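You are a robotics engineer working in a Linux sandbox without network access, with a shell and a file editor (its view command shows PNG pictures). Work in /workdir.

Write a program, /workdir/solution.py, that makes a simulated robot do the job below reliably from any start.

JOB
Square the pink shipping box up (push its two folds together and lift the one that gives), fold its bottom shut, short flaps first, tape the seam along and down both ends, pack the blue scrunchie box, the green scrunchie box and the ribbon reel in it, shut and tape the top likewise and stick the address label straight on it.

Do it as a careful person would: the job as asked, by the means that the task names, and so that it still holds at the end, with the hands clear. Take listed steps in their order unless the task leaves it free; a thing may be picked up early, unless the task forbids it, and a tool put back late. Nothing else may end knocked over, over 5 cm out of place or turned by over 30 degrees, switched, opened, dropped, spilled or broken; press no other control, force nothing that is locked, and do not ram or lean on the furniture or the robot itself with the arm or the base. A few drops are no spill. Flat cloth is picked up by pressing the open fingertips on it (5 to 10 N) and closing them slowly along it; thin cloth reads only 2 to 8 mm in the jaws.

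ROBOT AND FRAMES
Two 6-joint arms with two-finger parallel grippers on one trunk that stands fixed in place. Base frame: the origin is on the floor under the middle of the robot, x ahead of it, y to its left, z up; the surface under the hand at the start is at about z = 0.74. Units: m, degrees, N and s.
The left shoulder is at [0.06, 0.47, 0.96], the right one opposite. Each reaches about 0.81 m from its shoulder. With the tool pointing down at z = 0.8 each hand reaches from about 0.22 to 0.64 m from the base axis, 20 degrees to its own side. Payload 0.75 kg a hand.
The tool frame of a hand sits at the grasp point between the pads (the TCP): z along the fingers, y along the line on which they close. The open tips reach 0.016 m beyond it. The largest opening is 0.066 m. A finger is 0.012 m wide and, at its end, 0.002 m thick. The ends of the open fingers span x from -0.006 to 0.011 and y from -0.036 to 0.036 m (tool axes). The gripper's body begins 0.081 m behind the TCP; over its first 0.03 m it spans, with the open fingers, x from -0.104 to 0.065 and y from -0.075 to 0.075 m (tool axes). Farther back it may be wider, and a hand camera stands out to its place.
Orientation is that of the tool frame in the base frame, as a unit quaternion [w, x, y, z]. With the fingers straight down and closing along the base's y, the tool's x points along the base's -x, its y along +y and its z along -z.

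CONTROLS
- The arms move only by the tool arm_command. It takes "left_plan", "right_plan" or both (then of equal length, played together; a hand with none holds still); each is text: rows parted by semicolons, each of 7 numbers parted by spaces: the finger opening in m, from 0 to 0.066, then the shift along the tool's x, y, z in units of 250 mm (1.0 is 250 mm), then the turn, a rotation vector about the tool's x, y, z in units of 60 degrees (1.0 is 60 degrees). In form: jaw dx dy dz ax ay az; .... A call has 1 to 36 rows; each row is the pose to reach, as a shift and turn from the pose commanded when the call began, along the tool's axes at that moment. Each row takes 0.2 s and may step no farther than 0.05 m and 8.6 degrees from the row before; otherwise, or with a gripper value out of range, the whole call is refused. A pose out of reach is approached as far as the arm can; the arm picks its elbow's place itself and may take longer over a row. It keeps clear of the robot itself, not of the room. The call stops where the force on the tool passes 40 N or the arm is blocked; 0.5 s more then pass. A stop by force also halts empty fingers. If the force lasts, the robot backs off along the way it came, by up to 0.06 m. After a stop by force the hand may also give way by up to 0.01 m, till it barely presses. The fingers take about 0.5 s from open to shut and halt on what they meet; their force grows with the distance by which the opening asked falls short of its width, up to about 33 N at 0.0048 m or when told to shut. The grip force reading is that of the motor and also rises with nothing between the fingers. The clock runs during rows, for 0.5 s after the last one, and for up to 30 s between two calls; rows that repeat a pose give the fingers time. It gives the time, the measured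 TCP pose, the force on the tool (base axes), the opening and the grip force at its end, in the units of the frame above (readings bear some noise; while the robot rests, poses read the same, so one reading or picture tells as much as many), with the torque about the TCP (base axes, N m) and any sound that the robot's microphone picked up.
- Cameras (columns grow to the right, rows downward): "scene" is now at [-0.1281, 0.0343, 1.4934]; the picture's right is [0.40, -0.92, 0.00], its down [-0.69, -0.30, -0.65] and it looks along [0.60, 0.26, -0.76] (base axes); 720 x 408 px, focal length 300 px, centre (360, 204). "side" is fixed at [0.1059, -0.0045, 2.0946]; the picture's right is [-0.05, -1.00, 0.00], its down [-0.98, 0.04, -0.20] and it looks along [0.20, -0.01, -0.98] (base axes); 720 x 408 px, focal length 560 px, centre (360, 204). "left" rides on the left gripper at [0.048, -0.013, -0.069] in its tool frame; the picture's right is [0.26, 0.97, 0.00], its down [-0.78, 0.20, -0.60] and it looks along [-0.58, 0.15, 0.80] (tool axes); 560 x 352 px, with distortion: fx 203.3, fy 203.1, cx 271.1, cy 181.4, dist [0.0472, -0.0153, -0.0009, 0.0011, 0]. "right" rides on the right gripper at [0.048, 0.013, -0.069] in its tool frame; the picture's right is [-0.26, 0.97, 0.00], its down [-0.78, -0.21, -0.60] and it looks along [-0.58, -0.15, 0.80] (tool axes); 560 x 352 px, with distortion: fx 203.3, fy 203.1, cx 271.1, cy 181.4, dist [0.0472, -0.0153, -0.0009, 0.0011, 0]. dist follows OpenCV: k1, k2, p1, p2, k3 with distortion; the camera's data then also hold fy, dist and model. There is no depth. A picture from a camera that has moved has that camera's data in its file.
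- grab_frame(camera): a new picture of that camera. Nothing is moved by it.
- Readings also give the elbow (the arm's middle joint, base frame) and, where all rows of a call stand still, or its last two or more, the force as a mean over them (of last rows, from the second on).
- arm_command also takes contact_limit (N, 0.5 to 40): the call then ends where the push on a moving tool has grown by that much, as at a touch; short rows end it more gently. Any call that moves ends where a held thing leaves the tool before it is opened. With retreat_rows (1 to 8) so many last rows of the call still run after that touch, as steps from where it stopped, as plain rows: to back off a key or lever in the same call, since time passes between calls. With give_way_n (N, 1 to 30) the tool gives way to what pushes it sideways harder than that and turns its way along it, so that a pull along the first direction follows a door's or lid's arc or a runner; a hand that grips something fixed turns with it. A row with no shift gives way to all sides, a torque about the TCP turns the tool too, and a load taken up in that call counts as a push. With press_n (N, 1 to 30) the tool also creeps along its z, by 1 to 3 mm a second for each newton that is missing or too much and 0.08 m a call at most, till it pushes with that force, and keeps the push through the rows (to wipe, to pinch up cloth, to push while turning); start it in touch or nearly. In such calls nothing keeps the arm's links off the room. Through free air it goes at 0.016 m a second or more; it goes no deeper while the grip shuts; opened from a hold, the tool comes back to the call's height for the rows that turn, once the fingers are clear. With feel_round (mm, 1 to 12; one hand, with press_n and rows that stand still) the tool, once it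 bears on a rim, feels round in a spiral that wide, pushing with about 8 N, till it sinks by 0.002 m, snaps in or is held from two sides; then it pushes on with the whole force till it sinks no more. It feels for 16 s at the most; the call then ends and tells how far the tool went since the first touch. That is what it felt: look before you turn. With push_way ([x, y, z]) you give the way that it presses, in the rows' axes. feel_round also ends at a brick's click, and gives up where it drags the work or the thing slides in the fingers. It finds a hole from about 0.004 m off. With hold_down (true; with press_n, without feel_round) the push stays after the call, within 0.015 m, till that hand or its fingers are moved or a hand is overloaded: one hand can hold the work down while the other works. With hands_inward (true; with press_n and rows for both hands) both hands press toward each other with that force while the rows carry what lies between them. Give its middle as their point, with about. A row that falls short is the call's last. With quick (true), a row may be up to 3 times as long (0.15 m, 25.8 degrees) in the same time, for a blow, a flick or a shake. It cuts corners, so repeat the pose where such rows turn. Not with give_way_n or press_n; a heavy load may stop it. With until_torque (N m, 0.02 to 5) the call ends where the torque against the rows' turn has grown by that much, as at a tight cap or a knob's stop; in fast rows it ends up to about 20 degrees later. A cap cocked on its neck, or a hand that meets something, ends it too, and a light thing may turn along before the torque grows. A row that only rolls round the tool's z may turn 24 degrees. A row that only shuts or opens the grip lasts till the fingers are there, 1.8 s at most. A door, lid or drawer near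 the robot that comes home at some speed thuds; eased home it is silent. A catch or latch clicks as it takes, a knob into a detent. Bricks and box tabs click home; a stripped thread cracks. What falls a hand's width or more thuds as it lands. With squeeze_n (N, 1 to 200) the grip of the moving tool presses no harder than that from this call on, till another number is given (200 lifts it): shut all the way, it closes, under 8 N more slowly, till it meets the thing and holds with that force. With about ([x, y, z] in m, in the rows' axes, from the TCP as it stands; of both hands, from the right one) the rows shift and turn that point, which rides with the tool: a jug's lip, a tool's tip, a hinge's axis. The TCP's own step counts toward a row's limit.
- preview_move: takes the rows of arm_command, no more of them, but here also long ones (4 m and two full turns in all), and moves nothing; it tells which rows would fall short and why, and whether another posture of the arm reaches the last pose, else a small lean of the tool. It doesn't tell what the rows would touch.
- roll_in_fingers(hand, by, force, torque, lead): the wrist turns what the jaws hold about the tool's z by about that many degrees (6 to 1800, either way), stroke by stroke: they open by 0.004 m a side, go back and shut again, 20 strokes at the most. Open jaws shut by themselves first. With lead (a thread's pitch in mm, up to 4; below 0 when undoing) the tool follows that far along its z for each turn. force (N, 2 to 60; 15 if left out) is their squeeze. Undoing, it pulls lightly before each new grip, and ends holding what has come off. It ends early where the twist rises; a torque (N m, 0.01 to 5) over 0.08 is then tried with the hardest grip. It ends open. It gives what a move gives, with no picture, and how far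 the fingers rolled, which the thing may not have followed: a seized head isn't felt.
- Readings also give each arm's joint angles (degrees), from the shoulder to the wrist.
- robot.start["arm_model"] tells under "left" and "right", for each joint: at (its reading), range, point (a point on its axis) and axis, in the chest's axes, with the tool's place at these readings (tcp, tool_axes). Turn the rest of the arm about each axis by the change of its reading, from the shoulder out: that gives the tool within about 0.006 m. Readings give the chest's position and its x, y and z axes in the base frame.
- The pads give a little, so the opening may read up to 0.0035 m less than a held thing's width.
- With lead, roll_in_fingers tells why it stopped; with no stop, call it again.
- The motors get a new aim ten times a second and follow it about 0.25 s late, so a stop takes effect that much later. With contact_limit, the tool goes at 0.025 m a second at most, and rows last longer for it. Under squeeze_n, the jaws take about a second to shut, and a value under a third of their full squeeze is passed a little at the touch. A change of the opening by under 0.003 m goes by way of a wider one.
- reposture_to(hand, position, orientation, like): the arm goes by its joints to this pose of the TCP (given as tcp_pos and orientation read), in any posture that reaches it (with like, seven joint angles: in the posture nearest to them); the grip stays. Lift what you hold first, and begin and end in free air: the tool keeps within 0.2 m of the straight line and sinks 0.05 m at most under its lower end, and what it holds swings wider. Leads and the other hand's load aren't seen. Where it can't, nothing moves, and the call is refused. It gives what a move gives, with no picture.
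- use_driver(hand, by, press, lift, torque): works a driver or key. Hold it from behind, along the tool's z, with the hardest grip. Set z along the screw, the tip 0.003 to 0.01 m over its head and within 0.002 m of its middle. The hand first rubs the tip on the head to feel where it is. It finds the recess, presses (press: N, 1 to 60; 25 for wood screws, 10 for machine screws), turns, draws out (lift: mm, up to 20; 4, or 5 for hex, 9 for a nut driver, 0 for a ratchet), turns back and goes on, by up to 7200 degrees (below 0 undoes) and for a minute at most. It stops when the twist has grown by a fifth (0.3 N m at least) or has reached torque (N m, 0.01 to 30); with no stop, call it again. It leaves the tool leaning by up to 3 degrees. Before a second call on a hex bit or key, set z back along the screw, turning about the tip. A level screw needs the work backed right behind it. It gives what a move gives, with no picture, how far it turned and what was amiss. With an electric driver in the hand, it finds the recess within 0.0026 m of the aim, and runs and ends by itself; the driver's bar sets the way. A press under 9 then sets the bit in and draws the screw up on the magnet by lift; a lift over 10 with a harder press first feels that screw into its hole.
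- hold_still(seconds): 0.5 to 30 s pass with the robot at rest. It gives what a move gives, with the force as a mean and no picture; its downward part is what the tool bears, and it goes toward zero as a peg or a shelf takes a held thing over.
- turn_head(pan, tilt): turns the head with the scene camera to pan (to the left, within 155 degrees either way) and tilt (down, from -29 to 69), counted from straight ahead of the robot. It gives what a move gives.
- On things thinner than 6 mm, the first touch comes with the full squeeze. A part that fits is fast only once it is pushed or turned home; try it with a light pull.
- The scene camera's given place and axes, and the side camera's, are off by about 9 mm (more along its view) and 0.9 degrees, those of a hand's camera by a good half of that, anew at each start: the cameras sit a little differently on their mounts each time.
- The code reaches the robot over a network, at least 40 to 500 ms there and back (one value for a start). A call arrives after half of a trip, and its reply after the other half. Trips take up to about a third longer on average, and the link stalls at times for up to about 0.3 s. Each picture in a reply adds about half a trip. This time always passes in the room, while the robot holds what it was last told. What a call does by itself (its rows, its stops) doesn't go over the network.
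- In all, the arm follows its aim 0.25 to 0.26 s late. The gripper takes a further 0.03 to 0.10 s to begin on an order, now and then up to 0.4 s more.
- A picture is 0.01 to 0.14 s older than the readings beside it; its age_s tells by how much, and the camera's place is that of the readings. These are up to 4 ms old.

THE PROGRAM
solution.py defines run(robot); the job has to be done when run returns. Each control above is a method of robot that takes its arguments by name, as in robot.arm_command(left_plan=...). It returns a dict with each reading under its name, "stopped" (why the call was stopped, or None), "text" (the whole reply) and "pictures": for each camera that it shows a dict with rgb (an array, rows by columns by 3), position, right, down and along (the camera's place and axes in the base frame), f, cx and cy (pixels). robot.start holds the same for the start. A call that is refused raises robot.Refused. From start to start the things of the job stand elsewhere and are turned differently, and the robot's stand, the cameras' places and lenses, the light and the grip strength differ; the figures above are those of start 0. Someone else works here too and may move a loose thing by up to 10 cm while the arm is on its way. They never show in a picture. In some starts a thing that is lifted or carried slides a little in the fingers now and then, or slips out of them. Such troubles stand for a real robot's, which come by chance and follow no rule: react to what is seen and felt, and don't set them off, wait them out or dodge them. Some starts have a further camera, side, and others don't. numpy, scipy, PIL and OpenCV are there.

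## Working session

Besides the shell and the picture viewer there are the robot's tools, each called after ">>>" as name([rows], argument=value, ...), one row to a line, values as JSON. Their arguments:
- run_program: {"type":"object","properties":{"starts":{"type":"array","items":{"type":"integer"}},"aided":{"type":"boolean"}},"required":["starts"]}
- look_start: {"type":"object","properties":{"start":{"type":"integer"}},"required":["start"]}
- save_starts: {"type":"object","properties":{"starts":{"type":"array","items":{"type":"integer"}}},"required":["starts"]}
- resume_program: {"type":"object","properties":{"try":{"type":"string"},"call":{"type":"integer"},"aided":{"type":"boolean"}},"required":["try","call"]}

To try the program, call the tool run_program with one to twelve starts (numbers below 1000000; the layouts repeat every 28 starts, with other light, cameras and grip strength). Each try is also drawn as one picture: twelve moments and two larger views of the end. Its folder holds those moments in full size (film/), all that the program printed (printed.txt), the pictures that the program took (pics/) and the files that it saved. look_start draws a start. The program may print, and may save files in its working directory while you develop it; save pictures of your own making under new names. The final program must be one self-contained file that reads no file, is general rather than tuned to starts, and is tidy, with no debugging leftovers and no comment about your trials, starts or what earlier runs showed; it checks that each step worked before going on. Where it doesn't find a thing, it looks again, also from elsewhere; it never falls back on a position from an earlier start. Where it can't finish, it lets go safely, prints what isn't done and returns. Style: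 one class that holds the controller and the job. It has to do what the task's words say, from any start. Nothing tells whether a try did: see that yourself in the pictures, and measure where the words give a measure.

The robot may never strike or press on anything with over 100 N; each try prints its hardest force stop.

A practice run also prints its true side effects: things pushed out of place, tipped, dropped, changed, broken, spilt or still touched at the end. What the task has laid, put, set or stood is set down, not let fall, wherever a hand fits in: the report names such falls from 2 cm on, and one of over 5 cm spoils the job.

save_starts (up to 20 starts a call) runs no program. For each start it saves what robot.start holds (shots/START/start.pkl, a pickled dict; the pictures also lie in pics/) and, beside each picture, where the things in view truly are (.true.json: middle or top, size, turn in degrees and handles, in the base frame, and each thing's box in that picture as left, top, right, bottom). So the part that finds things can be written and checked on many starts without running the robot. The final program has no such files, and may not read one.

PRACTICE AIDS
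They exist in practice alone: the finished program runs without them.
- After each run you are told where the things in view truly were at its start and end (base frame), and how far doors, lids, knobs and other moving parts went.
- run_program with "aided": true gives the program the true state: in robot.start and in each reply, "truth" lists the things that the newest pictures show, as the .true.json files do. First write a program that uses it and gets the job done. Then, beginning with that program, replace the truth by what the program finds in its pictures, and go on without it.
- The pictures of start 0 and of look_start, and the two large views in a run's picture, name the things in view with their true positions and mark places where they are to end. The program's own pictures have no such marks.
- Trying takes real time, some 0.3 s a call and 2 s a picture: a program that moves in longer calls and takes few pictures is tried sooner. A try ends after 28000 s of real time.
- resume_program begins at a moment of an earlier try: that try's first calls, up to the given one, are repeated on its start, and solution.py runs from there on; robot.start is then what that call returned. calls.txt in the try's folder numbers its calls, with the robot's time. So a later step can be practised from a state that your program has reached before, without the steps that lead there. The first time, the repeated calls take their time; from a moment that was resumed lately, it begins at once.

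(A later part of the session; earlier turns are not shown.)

View /workdir/tmp/a.png

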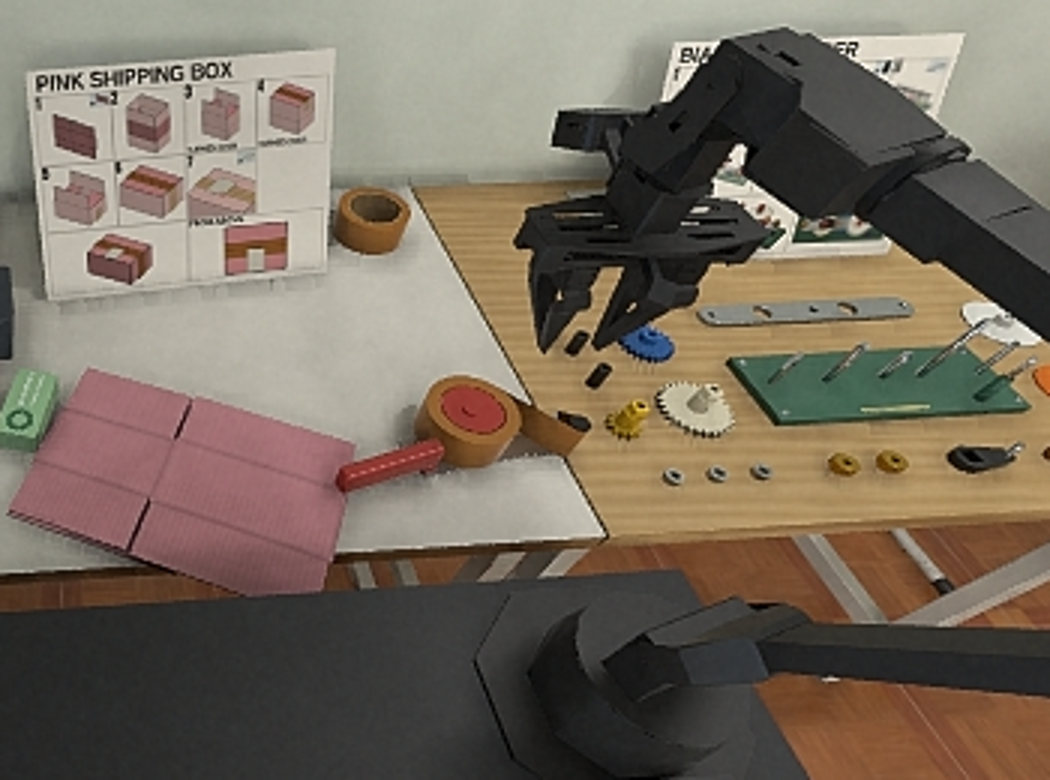

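```bash
cd /workdir/dev; ls; cat ../mk.sh; wc -l p*.py dbg.py; grep -n "way_to_fetch_gun" -A32 p7_tape.py | head -120
```

```text
all.sh
base.py
calfit.py
calfit2.py
calfit3.py
dbg.py
dry.py
e1.py
e10.py
e11.py
e12.py
e13.py
e14.py
e15.py
e16.py
e17.py
e18.py
e19.py
e2.py
e20.py
e21.py
e22.py
e23.py
e24.py
e25.py
e26.py
e27.py
e28.py
e29.py
e3.py
e30.py
e31.py
e32.py
e33.py
e34.py
e35.py
e36.py
e4.py
e40.py
e41.py
e42.py
e43.py
e44.py
e45.py
e46.py
e47.py
e48.py
e49.py
e5.py
e50.py
e51.py
e52.py
e53.py
e54.py
e55.py
e56.py
e57.py
e6.py
e7.py
e8.py
e9.py
ed.py
ed1.py
ed2.py
ed3.py
ed4.py
ed5.py
f1.py
f2.py
f3.py
f4.py
f5.py
fl.py
geo.py
handview.py
lab.py
layouts.py
old_ctl.py
old_dbg.py
old_job.py
old_job2.py
p0_head.py
p1_see.py
p2_ctl.py
p3_look.py
p4_items.py
p5_open.py
p6_box.py
p7_tape.py
p8_pack.py
p9_job.py
t1.py
t2.py
t3.py
t4.py
tc.py
tp.py
v0.py
v1.py
v10.py
v11.py
v12.py
v13.py
v14.py
v15.py
v2.py
v20.py
v21.py
v22.py
v23.py
v24.py
v25.py
v3.py
v4.py
v5.py
v6.py
v7.py
v8.py
v9.py
w1.py
w10.py
w11.py
w12.py
w13.py
w14.py
w15.py
w16.py
w17.py
w18.py
w19.py
w2.py
w20.py
w21.py
w22.py
w3.py
w4.py
w5.py
w6.py
w7.py
w8.py
w9.py
#!/bin/bash
# mk.sh eN.py : development build
cd /workdir/dev; cat p0_head.py p1_see.py p2_ctl.py p3_look.py p4_items.py p5_open.py p6_box.py p7_tape.py p8_pack.py p9_job.py dbg.py "$@" > ../solution.py; python3 -c "import ast;ast.parse(open('/workdir/solution.py').read())"
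   192 p0_head.py
   410 p1_see.py
   298 p2_ctl.py
   163 p3_look.py
   152 p4_items.py
   178 p5_open.py
   166 p6_box.py
   255 p7_tape.py
   170 p8_pack.py
    31 p9_job.py
   149 dbg.py
  2164 total
17:    def way_to_fetch_gun(self):
18-        """Poses that take the gun's handle from above, and lay it down nearer and as far turned as the wrist allows."""
19-        place = self.things["gun"]
20-        out = unit((vec(*place[:2], 0) - SHOULDER["right"]) * (1, 1, 0))
21-        for share, tilt, flip in product((1, 0.6, 0.3, 0), (0, 12, 24, 34), (1, -1)):
22-            R = tool(sin(tilt) * out - cos(tilt) * UP, x=flip * heading(place[2]))
23-            turns = np.linspace(0, share * wrap(GUN_PLACE[2] - place[2], 360), 5)
24-            spots = [(place, 0.08, 0), (place, 0, 0), (place, 0.015, 0), *((GUN_PLACE, 0.015, turn) for turn in turns),
25-                     (GUN_PLACE, 0.001, turns[-1])]
26-            way = [(vec(*at[:2], up) + rz(place[2] + turn) @ GUN_GRIP, rz(turn) @ R) for at, up, turn in spots]
27-            if self.fits("right", way, stretch=0.595) > -1:
28-                return way
29-        raise Spoilt("the tape gun lies out of reach")
30-
31-    def fetch_gun(self):
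32:        over, on, *way = self.way_to_fetch_gun()
33-        self.jaw["right"] = OPEN
34-        self.bring(right=over)
35-        if not self.go(right=on, speed=0.06) or not self.clasp("right", 0.017, 0.034):
36-            raise Failed("the fingers missed the tape gun's handle")
37-        self.carry("right", "tape gun", 0.015, way, speed=0.08, turn=24)
38-        self.grip("right", OPEN)
39-        self.shift("right", 0.08 * UP)
40-        self.park("right")
41-        self.survey("gun", hands=["right"])
42-
43-    def take_gun(self, attempt):
44-        if attempt or "gun" not in self.walls:
45-            self.survey("gun", hands=["right"])
46-        for _ in range(3):
47-            if not self.gun_is_handy():
48-                self.fetch_gun()
49-        seen = self.things["gun"]
50-        p, R = self.gun_grip_at(seen)
51-        self.jaw["right"] = 0.05
52-        self.bring(right=(p - 0.06 * R[:, 2] + 0.06 * UP, R @ ry(-10)), raised=True)
53-        if not self.confirm("gun", self.look("right")) or np.linalg.norm(self.things["gun"][:2] - seen[:2]) > 0.02:
54-            raise Failed("the tape gun is no longer where it was")
55-        self.err("gun")
56-        place = self.things["gun"]
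57-        p, R = self.gun_grip_at(place)
58-        self.move("right", p - 0.045 * R[:, 2], R, speed=0.1)
59-        self.learn("right")
60-        if not self.move("right", p, speed=0.06) or not self.clasp("right", 0.019, 0.025):
61-            raise Failed("the fingers missed the tape gun's handle")
62-        self.gun_axes = R.T @ rz(place[2]) @ ry(3)
63-        if self.gun_home is None:
64-            self.gun_home = place
```

```bash
cd /workdir/dev; sed -i 's/(place, 0.015, 0), \*((GUN_PLACE, 0.015, turn)/(place, 0.06, 0), *((GUN_PLACE, 0.06, turn)/' p7_tape.py; cat p0_head.py p1_see.py
```

```text
"""Squares, tapes, packs and labels the pink shipping box."""
import re
from contextlib import contextmanager
from functools import lru_cache, partial
from itertools import islice, product

import cv2
import numpy as np
from scipy.ndimage import map_coordinates
from scipy.spatial.distance import cdist
from scipy.spatial.transform import Rotation

HANDS = ("left", "right")
TABLE = 0.74
UP = np.array([0.0, 0.0, 1.0])
FREE = np.zeros(3)  # no push
OPEN = 0.066
TIP = np.array([0.0035, 0.0, 0.016])  # the fingers' end in the tool frame

# Arms: six joints (waist, shoulder, elbow, forearm roll, wrist pitch, wrist roll), in degrees.
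SHOULDER = {"left": np.array([0.06, 0.47, 0.96]), "right": np.array([0.06, -0.47, 0.96])}
MIRROR = {"left": -1, "right": 1}
JOINT_LOW = np.array([-175.0, -104, 2, -175, -105, -175])
JOINT_HIGH = np.array([175.0, 70, 178, 175, 126, 175])
RAISED = np.array([0, 0, 0, 0, -1e6, 0])  # postures like this one have the wrist bent up
FLANGE = np.array([[0.0, 0, 1], [0, 1, 0], [-1, 0, 0]])
SAG = np.array([0, 0.2, 0.08, 0.55, 0.5, 0])  # degrees per N m
GIVE = np.array([0.33, 0.16, 0.08, 0.6, 0.52, 1.0])  # degrees per N m of a push with the tool
DRAG = np.array([0.2, 0.62, 0.55, 0.28, 0.34, 0.27])  # degrees by which a moving joint trails
DRAG_PER_LOAD = np.array([0, 0.08, 0, 0, 0, 0])


class Failed(Exception):
    """A step did not work."""


class Unreachable(Failed):
    """A pose lies beyond an arm's reach."""


class Spoilt(Failed):
    """A step went wrong in a way that trying again cannot mend."""


def vec(*parts):
    return np.array(parts, float)


def unit(v):
    v = np.asarray(v, float)
    return v / np.linalg.norm(v, axis=-1, keepdims=True)


def sin(deg):
    return np.sin(np.radians(deg))


def cos(deg):
    return np.cos(np.radians(deg))


def wrap(deg, period=360):
    return (deg + period / 2) % period - period / 2


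def heading(deg):
    return vec(cos(deg), sin(deg), 0)


def bearing(v):
    return float(np.degrees(np.arctan2(v[1], v[0])))


def rx(deg):
    return np.array([[1, 0, 0], [0, cos(deg), -sin(deg)], [0, sin(deg), cos(deg)]])


def ry(deg):
    return np.array([[cos(deg), 0, sin(deg)], [0, 1, 0], [-sin(deg), 0, cos(deg)]])


def rz(deg):
    return np.array([[cos(deg), -sin(deg), 0], [sin(deg), cos(deg), 0], [0, 0, 1]])


def turned(rotvec):
    """Rotation matrix of a rotation vector in degrees."""
    return cv2.Rodrigues(np.radians(np.asarray(rotvec, float)))[0]


def turn_of(matrix):
    """Rotation vector, in degrees, of a rotation matrix."""
    return Rotation.from_matrix(matrix).as_rotvec(degrees=True)


def tool(z, x=None, y=None):
    """Tool axes with the fingers along z and the x or the y axis as near as may be to the one given."""
    z = unit(z)
    if x is None:
        x = np.cross(y, z)
    x = unit(x - z * (z @ x))
    return np.column_stack([x, np.cross(z, x), z])


def blend(a, b, t):
    """The pose a fraction t of the way from pose a to pose b."""
    return a[0] + t * (b[0] - a[0]), a[1] @ turned(t * turn_of(a[1].T @ b[1]))


def links(hand, q):
    """Tool position and axes, elbow, wrist and joint axes of an arm."""
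    side = MIRROR[hand]
    waist = rz(side * q[0])
    elbow = SHOULDER[hand] + waist @ ry(q[1]) @ vec(0.06, 0, 0.3)
    forearm = waist @ ry(q[1] + q[2] - 90)
    wrist = elbow + 0.3 * forearm[:, 0]
    pitched = forearm @ rx(side * q[3]) @ ry(q[4])
    axes = [side * UP, waist[:, 1], waist[:, 1], side * forearm[:, 0], pitched[:, 1], side * pitched[:, 0]]
    return wrist + 0.2 * pitched[:, 0], pitched @ rx(side * q[5]) @ FLANGE, elbow, wrist, np.array(axes)


def forward(hand, q):
    return links(hand, q)[:2]


def inverse(hand, p, R, like=None):
    """Joint angles for a tool pose (the solution nearest to like), or None beyond the arm's reach."""
    side, upper, fore = MIRROR[hand], np.hypot(0.06, 0.3), 0.3
    w = p - 0.2 * R[:, 2] - SHOULDER[hand]
    d = np.linalg.norm(w)
    if not 0.05 < d < upper + fore - 2e-4:
        return None
    rise = np.degrees(np.arcsin(w[2] / d))
    q2 = 78.69 - rise - np.degrees(np.arccos((upper**2 + d * d - fore**2) / (2 * upper * d)))
    pitch = np.degrees(np.arccos((fore**2 + d * d - upper**2) / (2 * fore * d))) - rise
    m = (rz(bearing(w)) @ ry(pitch)).T @ R @ FLANGE.T
    q4, q6 = side * bearing((-m[2, 0], m[1, 0])), side * bearing((m[0, 2], m[0, 1]))
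    q = vec(side * bearing(w), q2, pitch - q2 + 90, q4, np.degrees(np.arccos(np.clip(m[0, 0], -1, 1))), q6)
    if like is None:
        return q
    flipped = vec(*q[:3], wrap(q4 + 180), -q[4], wrap(q6 + 180))
    return min(q, flipped, key=lambda option: np.linalg.norm(option - like))


def within_limits(q, margin=0):
    return bool(np.all((q >= JOINT_LOW + margin) & (q <= JOINT_HIGH - margin)))


@lru_cache(maxsize=None)
def hand_points(hand, jaw):
    """Points on the hand's surface, in the tool frame."""
    def grid(x, y, z, *counts):
        return [*product(*(np.linspace(*span, count) for span, count in zip((x, y, z), counts)))]

    sections = ((0.016, -0.002, 0.009, 0.002), (0.0, -0.007, 0.013, 0.008), (-0.02, -0.016, 0.019, 0.017),
                (-0.045, -0.033, 0.027, 0.026), (-0.07, -0.025, 0.025, 0.026))
    fingers = [(x, side * (jaw / 2 + y), z) for side in (-1, 1) for z, x0, x1, thick in sections for x in (x0, x1) for y in (0, thick)]
    camera = 0.013 * MIRROR[hand]
    return np.array(fingers + grid((-0.025, 0.022), (-0.075, 0.075), (-0.104, -0.081), 2, 7, 2)
                    + grid((-0.04, 0.025), (-0.028, 0.028), (-0.23, -0.104), 2, 2, 5)
                    + grid((-0.112, -0.05), (-0.022, 0.022), (-0.14, -0.095), 3, 2, 2)
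                    + grid((0.035, 0.065), (camera - 0.012, camera + 0.012), (-0.09, -0.069), 2, 2, 2))


def gap_to(wall, points):
    """Distances of points from an upright block given as x, y, yaw, length, width and top; below 0 inside it."""
    x, y, yaw, length, width, top = wall
    beyond = np.abs((points - vec(x, y, 0)) @ rz(yaw)) - vec(length / 2, width / 2, top)
    return np.linalg.norm(np.maximum(beyond, 0), axis=-1) + np.minimum(beyond.max(-1), 0)


def joint_loads(hand, q, carried=None):
    """Torque of gravity on each joint; carried begins with a held thing's mass and its middle in the tool frame."""
    p, R, elbow, wrist, axes = links(hand, q)
    shoulder = SHOULDER[hand]
    masses = [(0.79, shoulder + 0.65 * (elbow - shoulder), 1), (0.73, elbow + 0.63 * (wrist - elbow), 2),
              (0.8, wrist + R @ vec(-0.005, 0, 0.08), 5)]
    if carried:
        masses.append((carried[0], p + R @ carried[1], 5))
    pivots = np.array([shoulder, shoulder, elbow, wrist, wrist, wrist])
    loads = np.zeros(6)
    for mass, middle, last in masses:
        arm = middle - pivots
        loads[:last + 1] += (9.81 * mass * (arm[:, 0] * axes[:, 1] - arm[:, 1] * axes[:, 0]))[:last + 1]
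    return loads


def joint_efforts(hand, q, force, point):
    """Torque that each joint needs to push with this force at a point given in the tool frame."""
    p, R, elbow, wrist, axes = links(hand, q)
    pivots = np.array([SHOULDER[hand], SHOULDER[hand], elbow, wrist, wrist, wrist])
    return (np.cross(p + R @ point - pivots, force) * axes).sum(1)
# ---------------------------------------------------------------------- shapes

LONG, SHORT, CARD, FLAP = 0.21, 0.15, 0.0035, 0.075
CORNERS = np.array([[i, j, k] for i in (0, 1) for j in (0, 1) for k in (0, 1)], float)


def block(origin, *edges):
    return origin + CORNERS @ np.array(edges)


def brick(x, y, yaw, length, width, height, foot=TABLE):
    u, v = length * heading(yaw), width * heading(yaw + 90)
    return block(vec(x, y, foot) - u / 2 - v / 2, u, v, height * UP)


def drum(x, y, radius, height, foot=TABLE):
    ring = np.array([vec(x, y, foot) + radius * heading(angle) for angle in range(0, 360, 15)])
    return np.vstack([ring, ring + height * UP])


def carton(front, e, inward, skew, bottom=(0, 0, 0, 0), top=(0, 0, 0, 0)):
    """The plates of the box. front is the middle of the front wall's inner face, e runs along that wall,
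    skew is the angle between the walls; the flaps' angles go front, right, back, left."""
    axis = -np.cross(e, inward)
    side = SHORT * (cos(skew) * e + sin(skew) * inward)
    corners = [front - LONG / 2 * e, front + LONG / 2 * e, front + LONG / 2 * e + side, front - LONG / 2 * e + side]
    plates = []
    for k, start in enumerate(corners):
        run = corners[(k + 1) % 4] - start
        along = unit(run)
        out = np.cross(axis, along)
        half = 0.0445 if k % 2 else 0.048
        plates.append(block(start - half * axis, run, 2 * half * axis, CARD * out))
        for way, angle in ((-axis, bottom[k]), (axis, top[k])):
            plates.append(block(start + half * way + 0.003 * along, run - 0.006 * along,
                                FLAP * (cos(angle) * way - sin(angle) * out), CARD * (sin(angle) * way + cos(angle) * out)))
    return plates


def flat_top(x, y, yaw):
    """The upper layer of the flat box whose middle lies here: the lower one is too dark to count."""
    e, n = heading(yaw), heading(yaw + 90)
    left, crease, right = (vec(x, y, z) + s * e for s, z in ((-0.18, 0.7458), (-0.03, 0.7522), (0.18, 0.7522)))
    return [block(a + inset * e - half * n, b - a - 2 * inset * e, 2 * half * n, -0.002 * UP)
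            for a, b, wall, flaps in ((left, crease, 0.0445, 0.1208), (crease, right, 0.048, 0.123))
            for inset, half in ((0, wall), (0.0035, flaps))]


def lying_carton(place):
    """The opened box on its front wall, whose middle, yaw and skew are given."""
    return carton(vec(*place[:2], TABLE + CARD), heading(place[2]), UP, place[3])


def standing_carton(place, upright, flaps):
    """The box with this middle, yaw and skew, upright on its shut bottom or upside down on its open top;
    flaps are the angles of the upper ones: near, right, far and left."""
    e, n = heading(place[2]), heading(place[2] + 90)
    inward = -n if upright else n
    front = vec(*place[:2], 0.7905 if upright else 0.863) - SHORT / 2 * (cos(place[3]) * e + sin(place[3]) * inward)
    if upright:
        return carton(front, e, inward, place[3], (90,) * 4, flaps[[2, 1, 0, 3]])
    return carton(front, e, inward, place[3], flaps)


def footprint(name, place):
    """Upright blocks (see gap_to) that enclose a thing."""
    parts = {"flat box": [(0, 0, 0.36, 0.246, 0.753)], "reel": [(0, 0, 0.052, 0.052, 0.767)],
             "label": [(0.052, 0, 0.118, 0.12, 0.816), (0, 0, 0.06, 0.076, 0.817)],
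             "gun": [(0.035, 0.008, 0.104, 0.104, 0.798), (-0.089, -0.017, 0.13, 0.026, 0.783), (0.12, -0.03, 0.07, 0.06, 0.798)]}
    return [(*(place[:2] + (rz(place[2]) @ vec(u, v, 0))[:2]), place[2], length, width, top)
            for u, v, length, width, top in parts.get(name, [(0, 0, 0.105, 0.052, 0.774)])]


def item_rim(name, place):
    """Points round an item's foot."""
    _, _, yaw, length, width, _ = footprint(name, place)[0]
    rim = np.array([(u * length, v * width, 0) for u, v in product((-0.5, -0.25, 0, 0.25, 0.5), (-0.5, 0, 0.5))])
    return vec(*place[:2], 0.745) + rim @ rz(yaw).T


def beside_work(points):
    """How far points keep to the left of where the box is worked on."""
    return np.min(points[:, 1] - np.interp(points[:, 0], (0.25, 0.29, 0.4, 0.46, 0.53, 0.55), (0.038, 0.056, 0.056, -0.005, -0.005, -0.3)))


def swerve(flat, goal, spot):
    """How badly the flat box ends up turned if one spot of it is drawn to the goal; it trails best behind the spot."""
    spot, yaw = vec(*spot[:2], 0), flat[2]
    way = vec(*(goal - flat)[:2], 0) + (rz(goal[2]) - rz(yaw)) @ spot
    for _ in range(10):
        yaw += np.degrees(np.cross(rz(yaw) @ spot, way / 10)[2] / (0.11**2 + spot @ spot))
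    return abs(yaw - goal[2]) - 700 * min(way @ rz(yaw) @ spot, 0.06 * np.linalg.norm(way))


def fingertips(p, R):
    """The ends of the open fingers of a tool in this pose."""
    return [p + np.array([(x, side * (0.0325 + y), 0.016 - d) for d in (0, 0.028)
                          for x in (-0.0013 - 0.2 * d, 0.0085 + 0.24 * d) for y in (0, 0.0017 + 0.34 * d)]) @ R.T
            for side in (-1, 1)]


def scrunchie_box(place):
    return [brick(*place[:3], 0.105, 0.052, 0.034)]


def ribbon(place):
    return [drum(*place[:2], 0.0245, 0.025, TABLE + 0.002)]


def label(place):
    return [brick(*place[:3], 0.06, 0.076, 0.0003, 0.8157)]


def bent_label(middle, yaw, near, far):
    """A label that is creased a third of its length from the near edge; both parts rise by the angles given."""
    ahead, aside = heading(yaw), 0.076 * heading(yaw + 90)
    return [block(middle - 0.01 * ahead - aside / 2, aside, length * (cos(angle) * way + sin(angle) * UP), 0.0003 * UP)
            for length, way, angle in ((0.02, -ahead, near), (0.04, ahead, far))]


def gun_handle(place):
    x, y, _ = vec(*place[:2], 0) - 0.089 * heading(place[2]) - 0.017 * heading(place[2] + 90)
    return [brick(x, y, place[2], 0.128, 0.021, 0.023, 0.7575)]


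def gun_roll(place):
    x, y, _ = vec(*place[:2], 0) + 0.035 * heading(place[2]) + 0.008 * heading(place[2] + 90)
    return [drum(x, y, 0.0535, 0.048, 0.745)]


def gun_tape(place):
    """The roll, and the tape from there round the roller."""
    nose = np.vstack([drum(*ROLLER[:2], 0.012, 0.048, 0.745)[::2], drum(0.06, -0.05, 0.0005, 0.048, 0.745)[::12]])
    return [*gun_roll(place), vec(*place[:2], 0) + nose @ rz(place[2]).T]


# ---------------------------------------------------------------------- pictures


def ramp(x, low, high):
    return np.clip((x - low) / (high - low), 0, 1)


def pink(r, b, light):
    return ramp(r, 0.17, 0.3) * ramp(r, 0.95, 0.8) * ramp(b, -0.17, -0.07) * ramp(b, 0.45, 0.33) * ramp(light, 0.1, 0.2)


def blue(r, b, light):
    return ramp(r, -0.3, -0.55) * ramp(b, -0.05, 0.08) * ramp(light, 0.08, 0.16)


def green(r, b, light):
    return ramp(r + b, -0.25, -0.42) * ramp(r, -0.04, -0.12) * ramp(b, -0.08, -0.17) * ramp(light, 0.12, 0.22)


def purple(r, b, light):
    return ramp(b, 0.2, 0.4) * ramp(r, 0.05, 0.2) * ramp(b - r, -0.05, 0.08) * ramp(light, 0.1, 0.18)


def red(r, b, light):
    return ramp(r, 0.7, 0.95) * ramp(b, -0.45, -0.3) * ramp(b, 0.45, 0.3) * ramp(light, 0.06, 0.12)


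def amber(r, b, light):
    return ramp(r, 0.15, 0.3) * ramp(b, -0.35, -0.6) * ramp(light, 0.08, 0.16)


def white(r, b, light):
    return ramp(light, 0.55, 0.8) * ramp(np.hypot(r, b), 0.25, 0.15)


def dark(r, b, light):
    return ramp(light, 0.5, 0.35) * ramp(r, 0.25, 0.1)


class View:
    """A picture with its camera; colours are counted against that of the table."""

    def __init__(self, name, picture, joints=None):
        self.name, self.joints = name, joints
        self.rgb = cv2.GaussianBlur(picture["rgb"].astype(np.float32), (0, 0), 0.6)
        self.given = vec(*picture["position"]), np.column_stack([picture[k] for k in ("right", "down", "along")])
        self.position, self.axes = self.given
        self.focal = vec(picture["f"], picture.get("fy", picture["f"]))
        self.centre = vec(picture["cx"], picture["cy"]) - 0.5
        self.dist = picture.get("dist", np.zeros(5))
        self.grey = np.full(3, 160.0)

    def correct(self, error):
        """Sets the camera's true place: error holds a hand's joint offsets, then the mount's shift (mm) and turn."""
        position, axes = self.given
        if self.joints is None:
            self.position, self.axes = position + axes @ error[:3] / 1000, axes @ turned(error[3:])
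            return
        p, R = forward(self.name, self.joints)
        true_p, true_R = forward(self.name, self.joints + error[:6])
        self.position = true_p + true_R @ (R.T @ (position - p) + error[6:9] / 1000)
        self.axes = true_R @ turned(error[9:]) @ R.T @ axes

    def bend(self, x, y):
        k1, k2, p1, p2, k3 = self.dist
        r2 = np.minimum(x * x + y * y, 3.5)
        return 1 + r2 * (k1 + r2 * (k2 + r2 * k3)), 2 * p1 * x * y + p2 * (r2 + 2 * x * x), p1 * (r2 + 2 * y * y) + 2 * p2 * x * y

    def project(self, points):
        x, y, z = np.moveaxis((points - self.position) @ self.axes, -1, 0)
        x, y = x / np.maximum(z, 1e-4), y / np.maximum(z, 1e-4)
        scale, dx, dy = self.bend(x, y)
        return self.centre + self.focal * np.stack([x * scale + dx, y * scale + dy], -1)

    def rays(self, pixels):
        x0, y0 = x, y = np.moveaxis((pixels - self.centre) / self.focal, -1, 0)
        for _ in range(6):
            scale, dx, dy = self.bend(x, y)
            x, y = (x0 - dx) / scale, (y0 - dy) / scale
        return unit(np.stack([x, y, np.ones_like(x)], -1) @ self.axes.T)

    def shows(self, pixels, margin=1):
        return np.all((pixels >= margin) & (pixels <= vec(*self.rgb.shape[1::-1]) - 1 - margin), axis=-1)

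    def colours(self, pixels):
        """Colours at these pixels; black beyond the picture."""
        at = np.moveaxis(pixels, -1, 0)[::-1]
        found = np.stack([map_coordinates(self.rgb[..., k], at, order=1, mode="nearest") for k in range(3)], -1)
        return found * self.shows(pixels)[..., None] / self.grey

    def share(self, hue, points):
        """How much each of these points of the room looks like the hue, 0 to 1."""
        return like(hue, self.colours(self.project(points)))

    def search(self, layers, region, yaws):
        """The place and yaw within region (x from, x to, y from, y to) where a pattern fits best, and how well.
        Each layer is a hue, a height, and a function that weighs the places along and across the pattern."""
        step, half = 0.004, 55
        xs, ys = (np.arange(low - half * step, high + half * step, step) for low, high in (region[:2], region[2:]))
        grid = np.stack(np.meshgrid(xs, ys, 0, indexing="ij"), -1)[:, :, 0]
        shares = [self.share(hue, grid + level * UP).astype(np.float32) for hue, level, _ in layers]
        around = step * np.stack(np.meshgrid(*[np.arange(-half, half + 1)] * 2, 0, indexing="ij"), -1)[:, :, 0]
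        best = (-1.0, None)
        for yaw in yaws:
            score = 0
            for share, (_, _, pattern) in zip(shares, layers):
                weights = pattern(around @ heading(yaw), around @ heading(yaw + 90))
                score = score + cv2.filter2D(share, -1, weights.astype(np.float32))[half:-half, half:-half]
            i, j = np.unravel_index(np.argmax(score), score.shape)
            if score[i, j] > best[0]:
                best = float(score[i, j]), vec(xs[i + half], ys[j + half], yaw)
        return best[1], best[0] / len(layers)

    def table_edges(self):
        """The x of the table's near edge, or of where the robot hides it, and the y of its left edge."""
        xs, ys = np.arange(0.16, 0.47, 0.004), np.arange(0.08, 0.42, 0.004)
        colours = self.colours(self.project(np.stack(np.meshgrid(xs, ys, TABLE, indexing="ij"), -1)[:, :, 0]))
        bare = like(lambda r, b, light: (np.hypot(r, b) < 0.13) & (light > 0.42), colours)
        left = ys[np.flatnonzero(bare.mean(0) > 0.15).max(initial=0)]
        return xs[np.argmax(bare[:, ys <= left].mean(1) > 0.2)], left

    def table_grey(self):
        """The colour of the bare table in this picture."""
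        spots = np.stack(np.meshgrid(np.arange(0.26, 0.6, 0.008), np.arange(-0.5, 0.3, 0.008), TABLE), -1).reshape(-1, 3)
        found = self.colours(self.project(spots)) * self.grey + 4
        found = found[found.min(1) > 0.6 * np.percentile(found.min(1), 95)]
        tints = np.log(found[:, [0, 2]] / found[:, 1:2])
        middle = np.zeros(2)
        for radius in (0.22, 0.15, 0.1, 0.06):
            near = np.linalg.norm(tints - middle, axis=1) < radius
            middle = np.median(tints[near], axis=0) if near.any() else middle
        return found[near] - 4

    def outline(self, solids, others=(), spacing=3.0, clear=3.5):
        """Points on the outline of convex solids against the background, each as two corners' numbers and the
        fraction between them, with its pixel and the outward direction there; others may stand in the way."""
        cones, samples, first = [], [], 0
        for number, solid in enumerate([*solids, *others]):
            rays = solid - self.position
            frame = tool(unit(rays).sum(0), x=self.axes[:, 0] + 0.37 * self.axes[:, 1])
            local = rays @ frame
            hull = cv2.convexHull((1e3 * local[:, :2] / np.maximum(local[:, 2:], 1e-4)).astype(np.float32), returnPoints=False)[:, 0]
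            a, b = hull, np.roll(hull, -1)
            walls = unit(np.cross(rays[a], rays[b]))
            cones.append(walls * np.sign(walls @ frame[:, 2])[:, None])
            if number < len(solids):
                counts = np.rint(np.linalg.norm(unit(rays[a]) - unit(rays[b]), axis=1) * self.focal[0] / spacing + 0.3)
                samples += [(first + i, first + j, (k + 0.5) / count, *wall)
                            for i, j, count, wall in zip(a, b, counts.astype(int), cones[-1]) for k in range(count)]
                first += len(solid)
        samples = np.array(samples).reshape(-1, 6)
        points = on_edges(solids, samples)
        pixels = self.project(points)
        corners = np.vstack(solids)
        run = self.project(points + 1e-4 * unit(corners[samples[:, 1].astype(int)] - corners[samples[:, 0].astype(int)])) - pixels
        outward = unit(run[:, ::-1] * (1, -1) + 1e-12)
        outward *= np.sign(((self.project(points - 1e-4 * samples[:, 3:]) - pixels) * outward).sum(1))[:, None]

        def covered(step, which):
            rays = self.rays(pixels + step * outward)
            return np.any([np.all(rays @ walls.T > 0, axis=1) for walls in which], axis=0)

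        free = self.shows(pixels, 5) & (unit(points - self.position) @ self.axes[:, 2] > 0.5)
        free &= ~covered(0.15, cones) & ~covered(clear, cones) & covered(-2.5, cones[:len(solids)])
        return samples[free, :3], pixels[free], outward[free]

    def edges(self, hue, solids, reach, others=()):
        """Looks across the solids' outline, up to reach pixels away, for where the hue ends.
        Gives the outline's points for which it is found, the pixels there, the directions, and how many lay open to view."""
        samples, pixels, outward = self.outline(solids, others)
        steps = np.arange(-reach - 4, reach + 4.1, 0.5)
        lines = pixels[:, None] + steps[:, None] * outward[:, None]
        colours = self.colours(lines)
        shares = like(hue, colours)
        count = len(steps) - 16
        inner = sum(shares[:, k:k + count] for k in range(2, 7)) / 5
        outer = sum(shares[:, k:k + count] for k in range(10, 15)) / 5
        score = inner - outer + 0.2 * (shares[:, 7:7 + count] - shares[:, 9:9 + count])
        best = np.argmax(score - 0.15 * np.abs(steps[8:-8]) / reach, axis=1)
        rows = np.arange(len(best))
        window = colours[rows[:, None], best[:, None] + np.arange(17)]
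        inside, outside = window[:, :4].mean(1), window[:, -4:].mean(1)
        good = (inner - outer)[rows, best] > 0.6
        good &= self.shows(lines[rows, best + 16]) & (outside.mean(1) > {white: -1, blue: 0.15, green: 0.15, purple: 0.15}.get(hue, 0.4))
        across = inside - outside if hue in (white, dark) else np.cross(np.cross(outside, inside), outside)
        mix = ((window - outside[:, None]) * across[:, None]).sum(2) / (((inside - outside) * across).sum(1)[:, None] + 1e-9)
        shift = 0.5 * (np.clip(mix[:, 3:14], -0.2, 1.2).sum(1) - 5.5)
        found = pixels + (steps[best + 8] + shift)[:, None] * outward
        middle = len(steps) // 2
        hidden = colours[:, middle - 8:middle + 9].mean(2).min(1) < 0.3
        tried = len(good) if hue in (white, dark) else max((good | ~hidden).sum(), 0.25 * len(good))
        return samples[good], found[good], outward[good], tried


def like(hue, colours):
    c = colours + 0.025
    return hue(np.log(c[..., 0] / c[..., 1]), np.log(c[..., 2] / c[..., 1]), colours.mean(-1))


def patch(length, width, ahead=0.0, aside=0.0, inner=1.0, outer=-1.0):
    """A pattern for View.search: a rectangle, and a border of 0.02 m round it."""
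    def weights(u, v):
        beyond = np.maximum(np.abs(u - ahead) - length / 2, np.abs(v - aside) - width / 2)
        inside, border = beyond < 0, (beyond > 0.003) & (beyond < 0.023)
        return inner * inside / inside.sum() + outer * border / border.sum()
    return weights


ITEMS = ("blue box", "green box", "reel")
PACKING = (30, 0.023)  # a hand's lean on an item, and how far off the middle it holds it
HOLDS = (PACKING, (15, 0.012), (0, 0), (44, 0.023), (30, 0.04))
FLAT_PLACE = np.array([0.395, -0.18, -79.0])  # the best place to open the box
STANDING_PLACE = np.array([0.38, -0.13, -75.0])
SQUARE_PLACE = np.array([0.355, -0.105, -58.0])
TAPING_PLACE = np.array([0.35, -0.195, -66.0])
PACKING_PLACE = np.array([0.335, -0.075, -90.0])
END = LONG / 2 + CARD  # from the box's middle to the outside of an end wall
GUN_GRIP = np.array([-0.045, -0.017, 0.766])  # the TCP's place on a gun that lies at the origin
GUN_PLACE = np.array([0.43, -0.5, 10.0])  # where it is easily taken
GUN_PITCH = 55  # how steeply the fingers point down there
ROLLER = np.array([0.141, -0.051, 0.769])  # the middle of its roller
PUSH = 9  # how hard the roller is to press (N)
PINCH = (0.014, 0.014)  # how far before and beside its middle the fingertips hold the label
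# For each thing: how to search for it (layers, region, yaws, least score) and the parts to fit.
THINGS = {
    "flat box": ([(pink, 0.75, patch(0.36, 0.246))], (0.22, 0.62, -0.5, 0.12), range(-140, -39, 5), 0.45,
                 [(pink, lambda place: flat_top(*place[:3]))]),
    "blue box": ([(blue, 0.764, patch(0.11, 0.06))], (0.18, 0.68, -0.4, 0.38), range(0, 180, 10), 0.3, [(blue, scrunchie_box)]),
    "green box": ([(green, 0.764, patch(0.11, 0.06))], (0.18, 0.68, -0.4, 0.38), range(0, 180, 10), 0.3, [(green, scrunchie_box)]),
    "reel": ([(purple, 0.76, patch(0.05, 0.05))], (0.18, 0.68, -0.4, 0.38), [0], 0.25, [(purple, ribbon)]),
    "gun": ([(red, 0.775, patch(0.13, 0.026, -0.089, -0.017)), (red, 0.795, patch(0.055, 0.055, 0.035, 0.008)),
             (amber, 0.793, patch(0.06, 0.06, 0.035, 0.008, -0.5, 1))], (0.22, 0.72, -0.78, -0.2), range(-180, 180, 5), 0.3,
            [(red, gun_handle), (amber, gun_roll)]),
    "label": ([(white, 0.816, patch(0.06, 0.076)), (dark, 0.816, patch(0.06, 0.076, 0, 0, 0, 1)),
               (dark, 0.815, patch(0.05, 0.1, 0.07, 0, 1, 0))], (0.3, 0.7, -0.1, 0.33), range(-50, 55, 5), 0.45, [(white, label)]),
}


def on_edges(solids, samples):
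    corners = np.vstack(solids)
    a, b = corners[samples[:, 0].astype(int)], corners[samples[:, 1].astype(int)]
    return a + samples[:, 2:3] * (b - a)


def fit(terms, guess, spread, reaches=(12, 6, 3, 2), cameras=None, others=()):
    """Moves some numbers, each within about its spread, till outlines lie on the edges in pictures.
    Each term is a view, a hue and a function that makes solids of the numbers; cameras, if given, sets the views'
    cameras from them. Gives the numbers, their uncertainty, and for each term the share of its outline that agrees."""
    guess, spread = np.asarray(guess, float), np.asarray(spread, float)
    x = np.zeros(len(guess))

    def solids(x):
        if cameras:
            cameras(guess + x * spread)
        made = {shape: shape(guess + x * spread) for shape in {term[2] for term in terms}}
        return [made[term[2]] for term in terms]

    def misses(x):
        return [((term[0].project(on_edges(shape, samples)) - found) * outward).sum(1)
                for term, shape, (samples, found, outward, _) in zip(terms, solids(x), seen)]

    for reach in reaches:
        seen = [view.edges(hue, shape, reach, others) for (view, hue, _), shape in zip(terms, solids(x))]
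        for step in range(4):
            miss = np.concatenate(misses(x))
            if step % 2 == 0:
                slope = np.column_stack([(np.concatenate(misses(x + 1e-3 * d)) - miss) / 1e-3 for d in np.eye(len(x))])
            weight = 0.25 / (max(0.6, reach / (2 + step))**2 + miss**2)
            normal = slope.T @ (slope * weight[:, None]) + np.eye(len(x))
            x = x - np.linalg.solve(normal, slope.T @ (weight * miss) + x)
    agree = np.array([(np.abs(miss) < 1.3).sum() / max(edges[3], 8) for miss, edges in zip(misses(x), seen)])
    return guess + x * spread, spread * np.sqrt(np.diag(np.linalg.inv(normal))), agree
```

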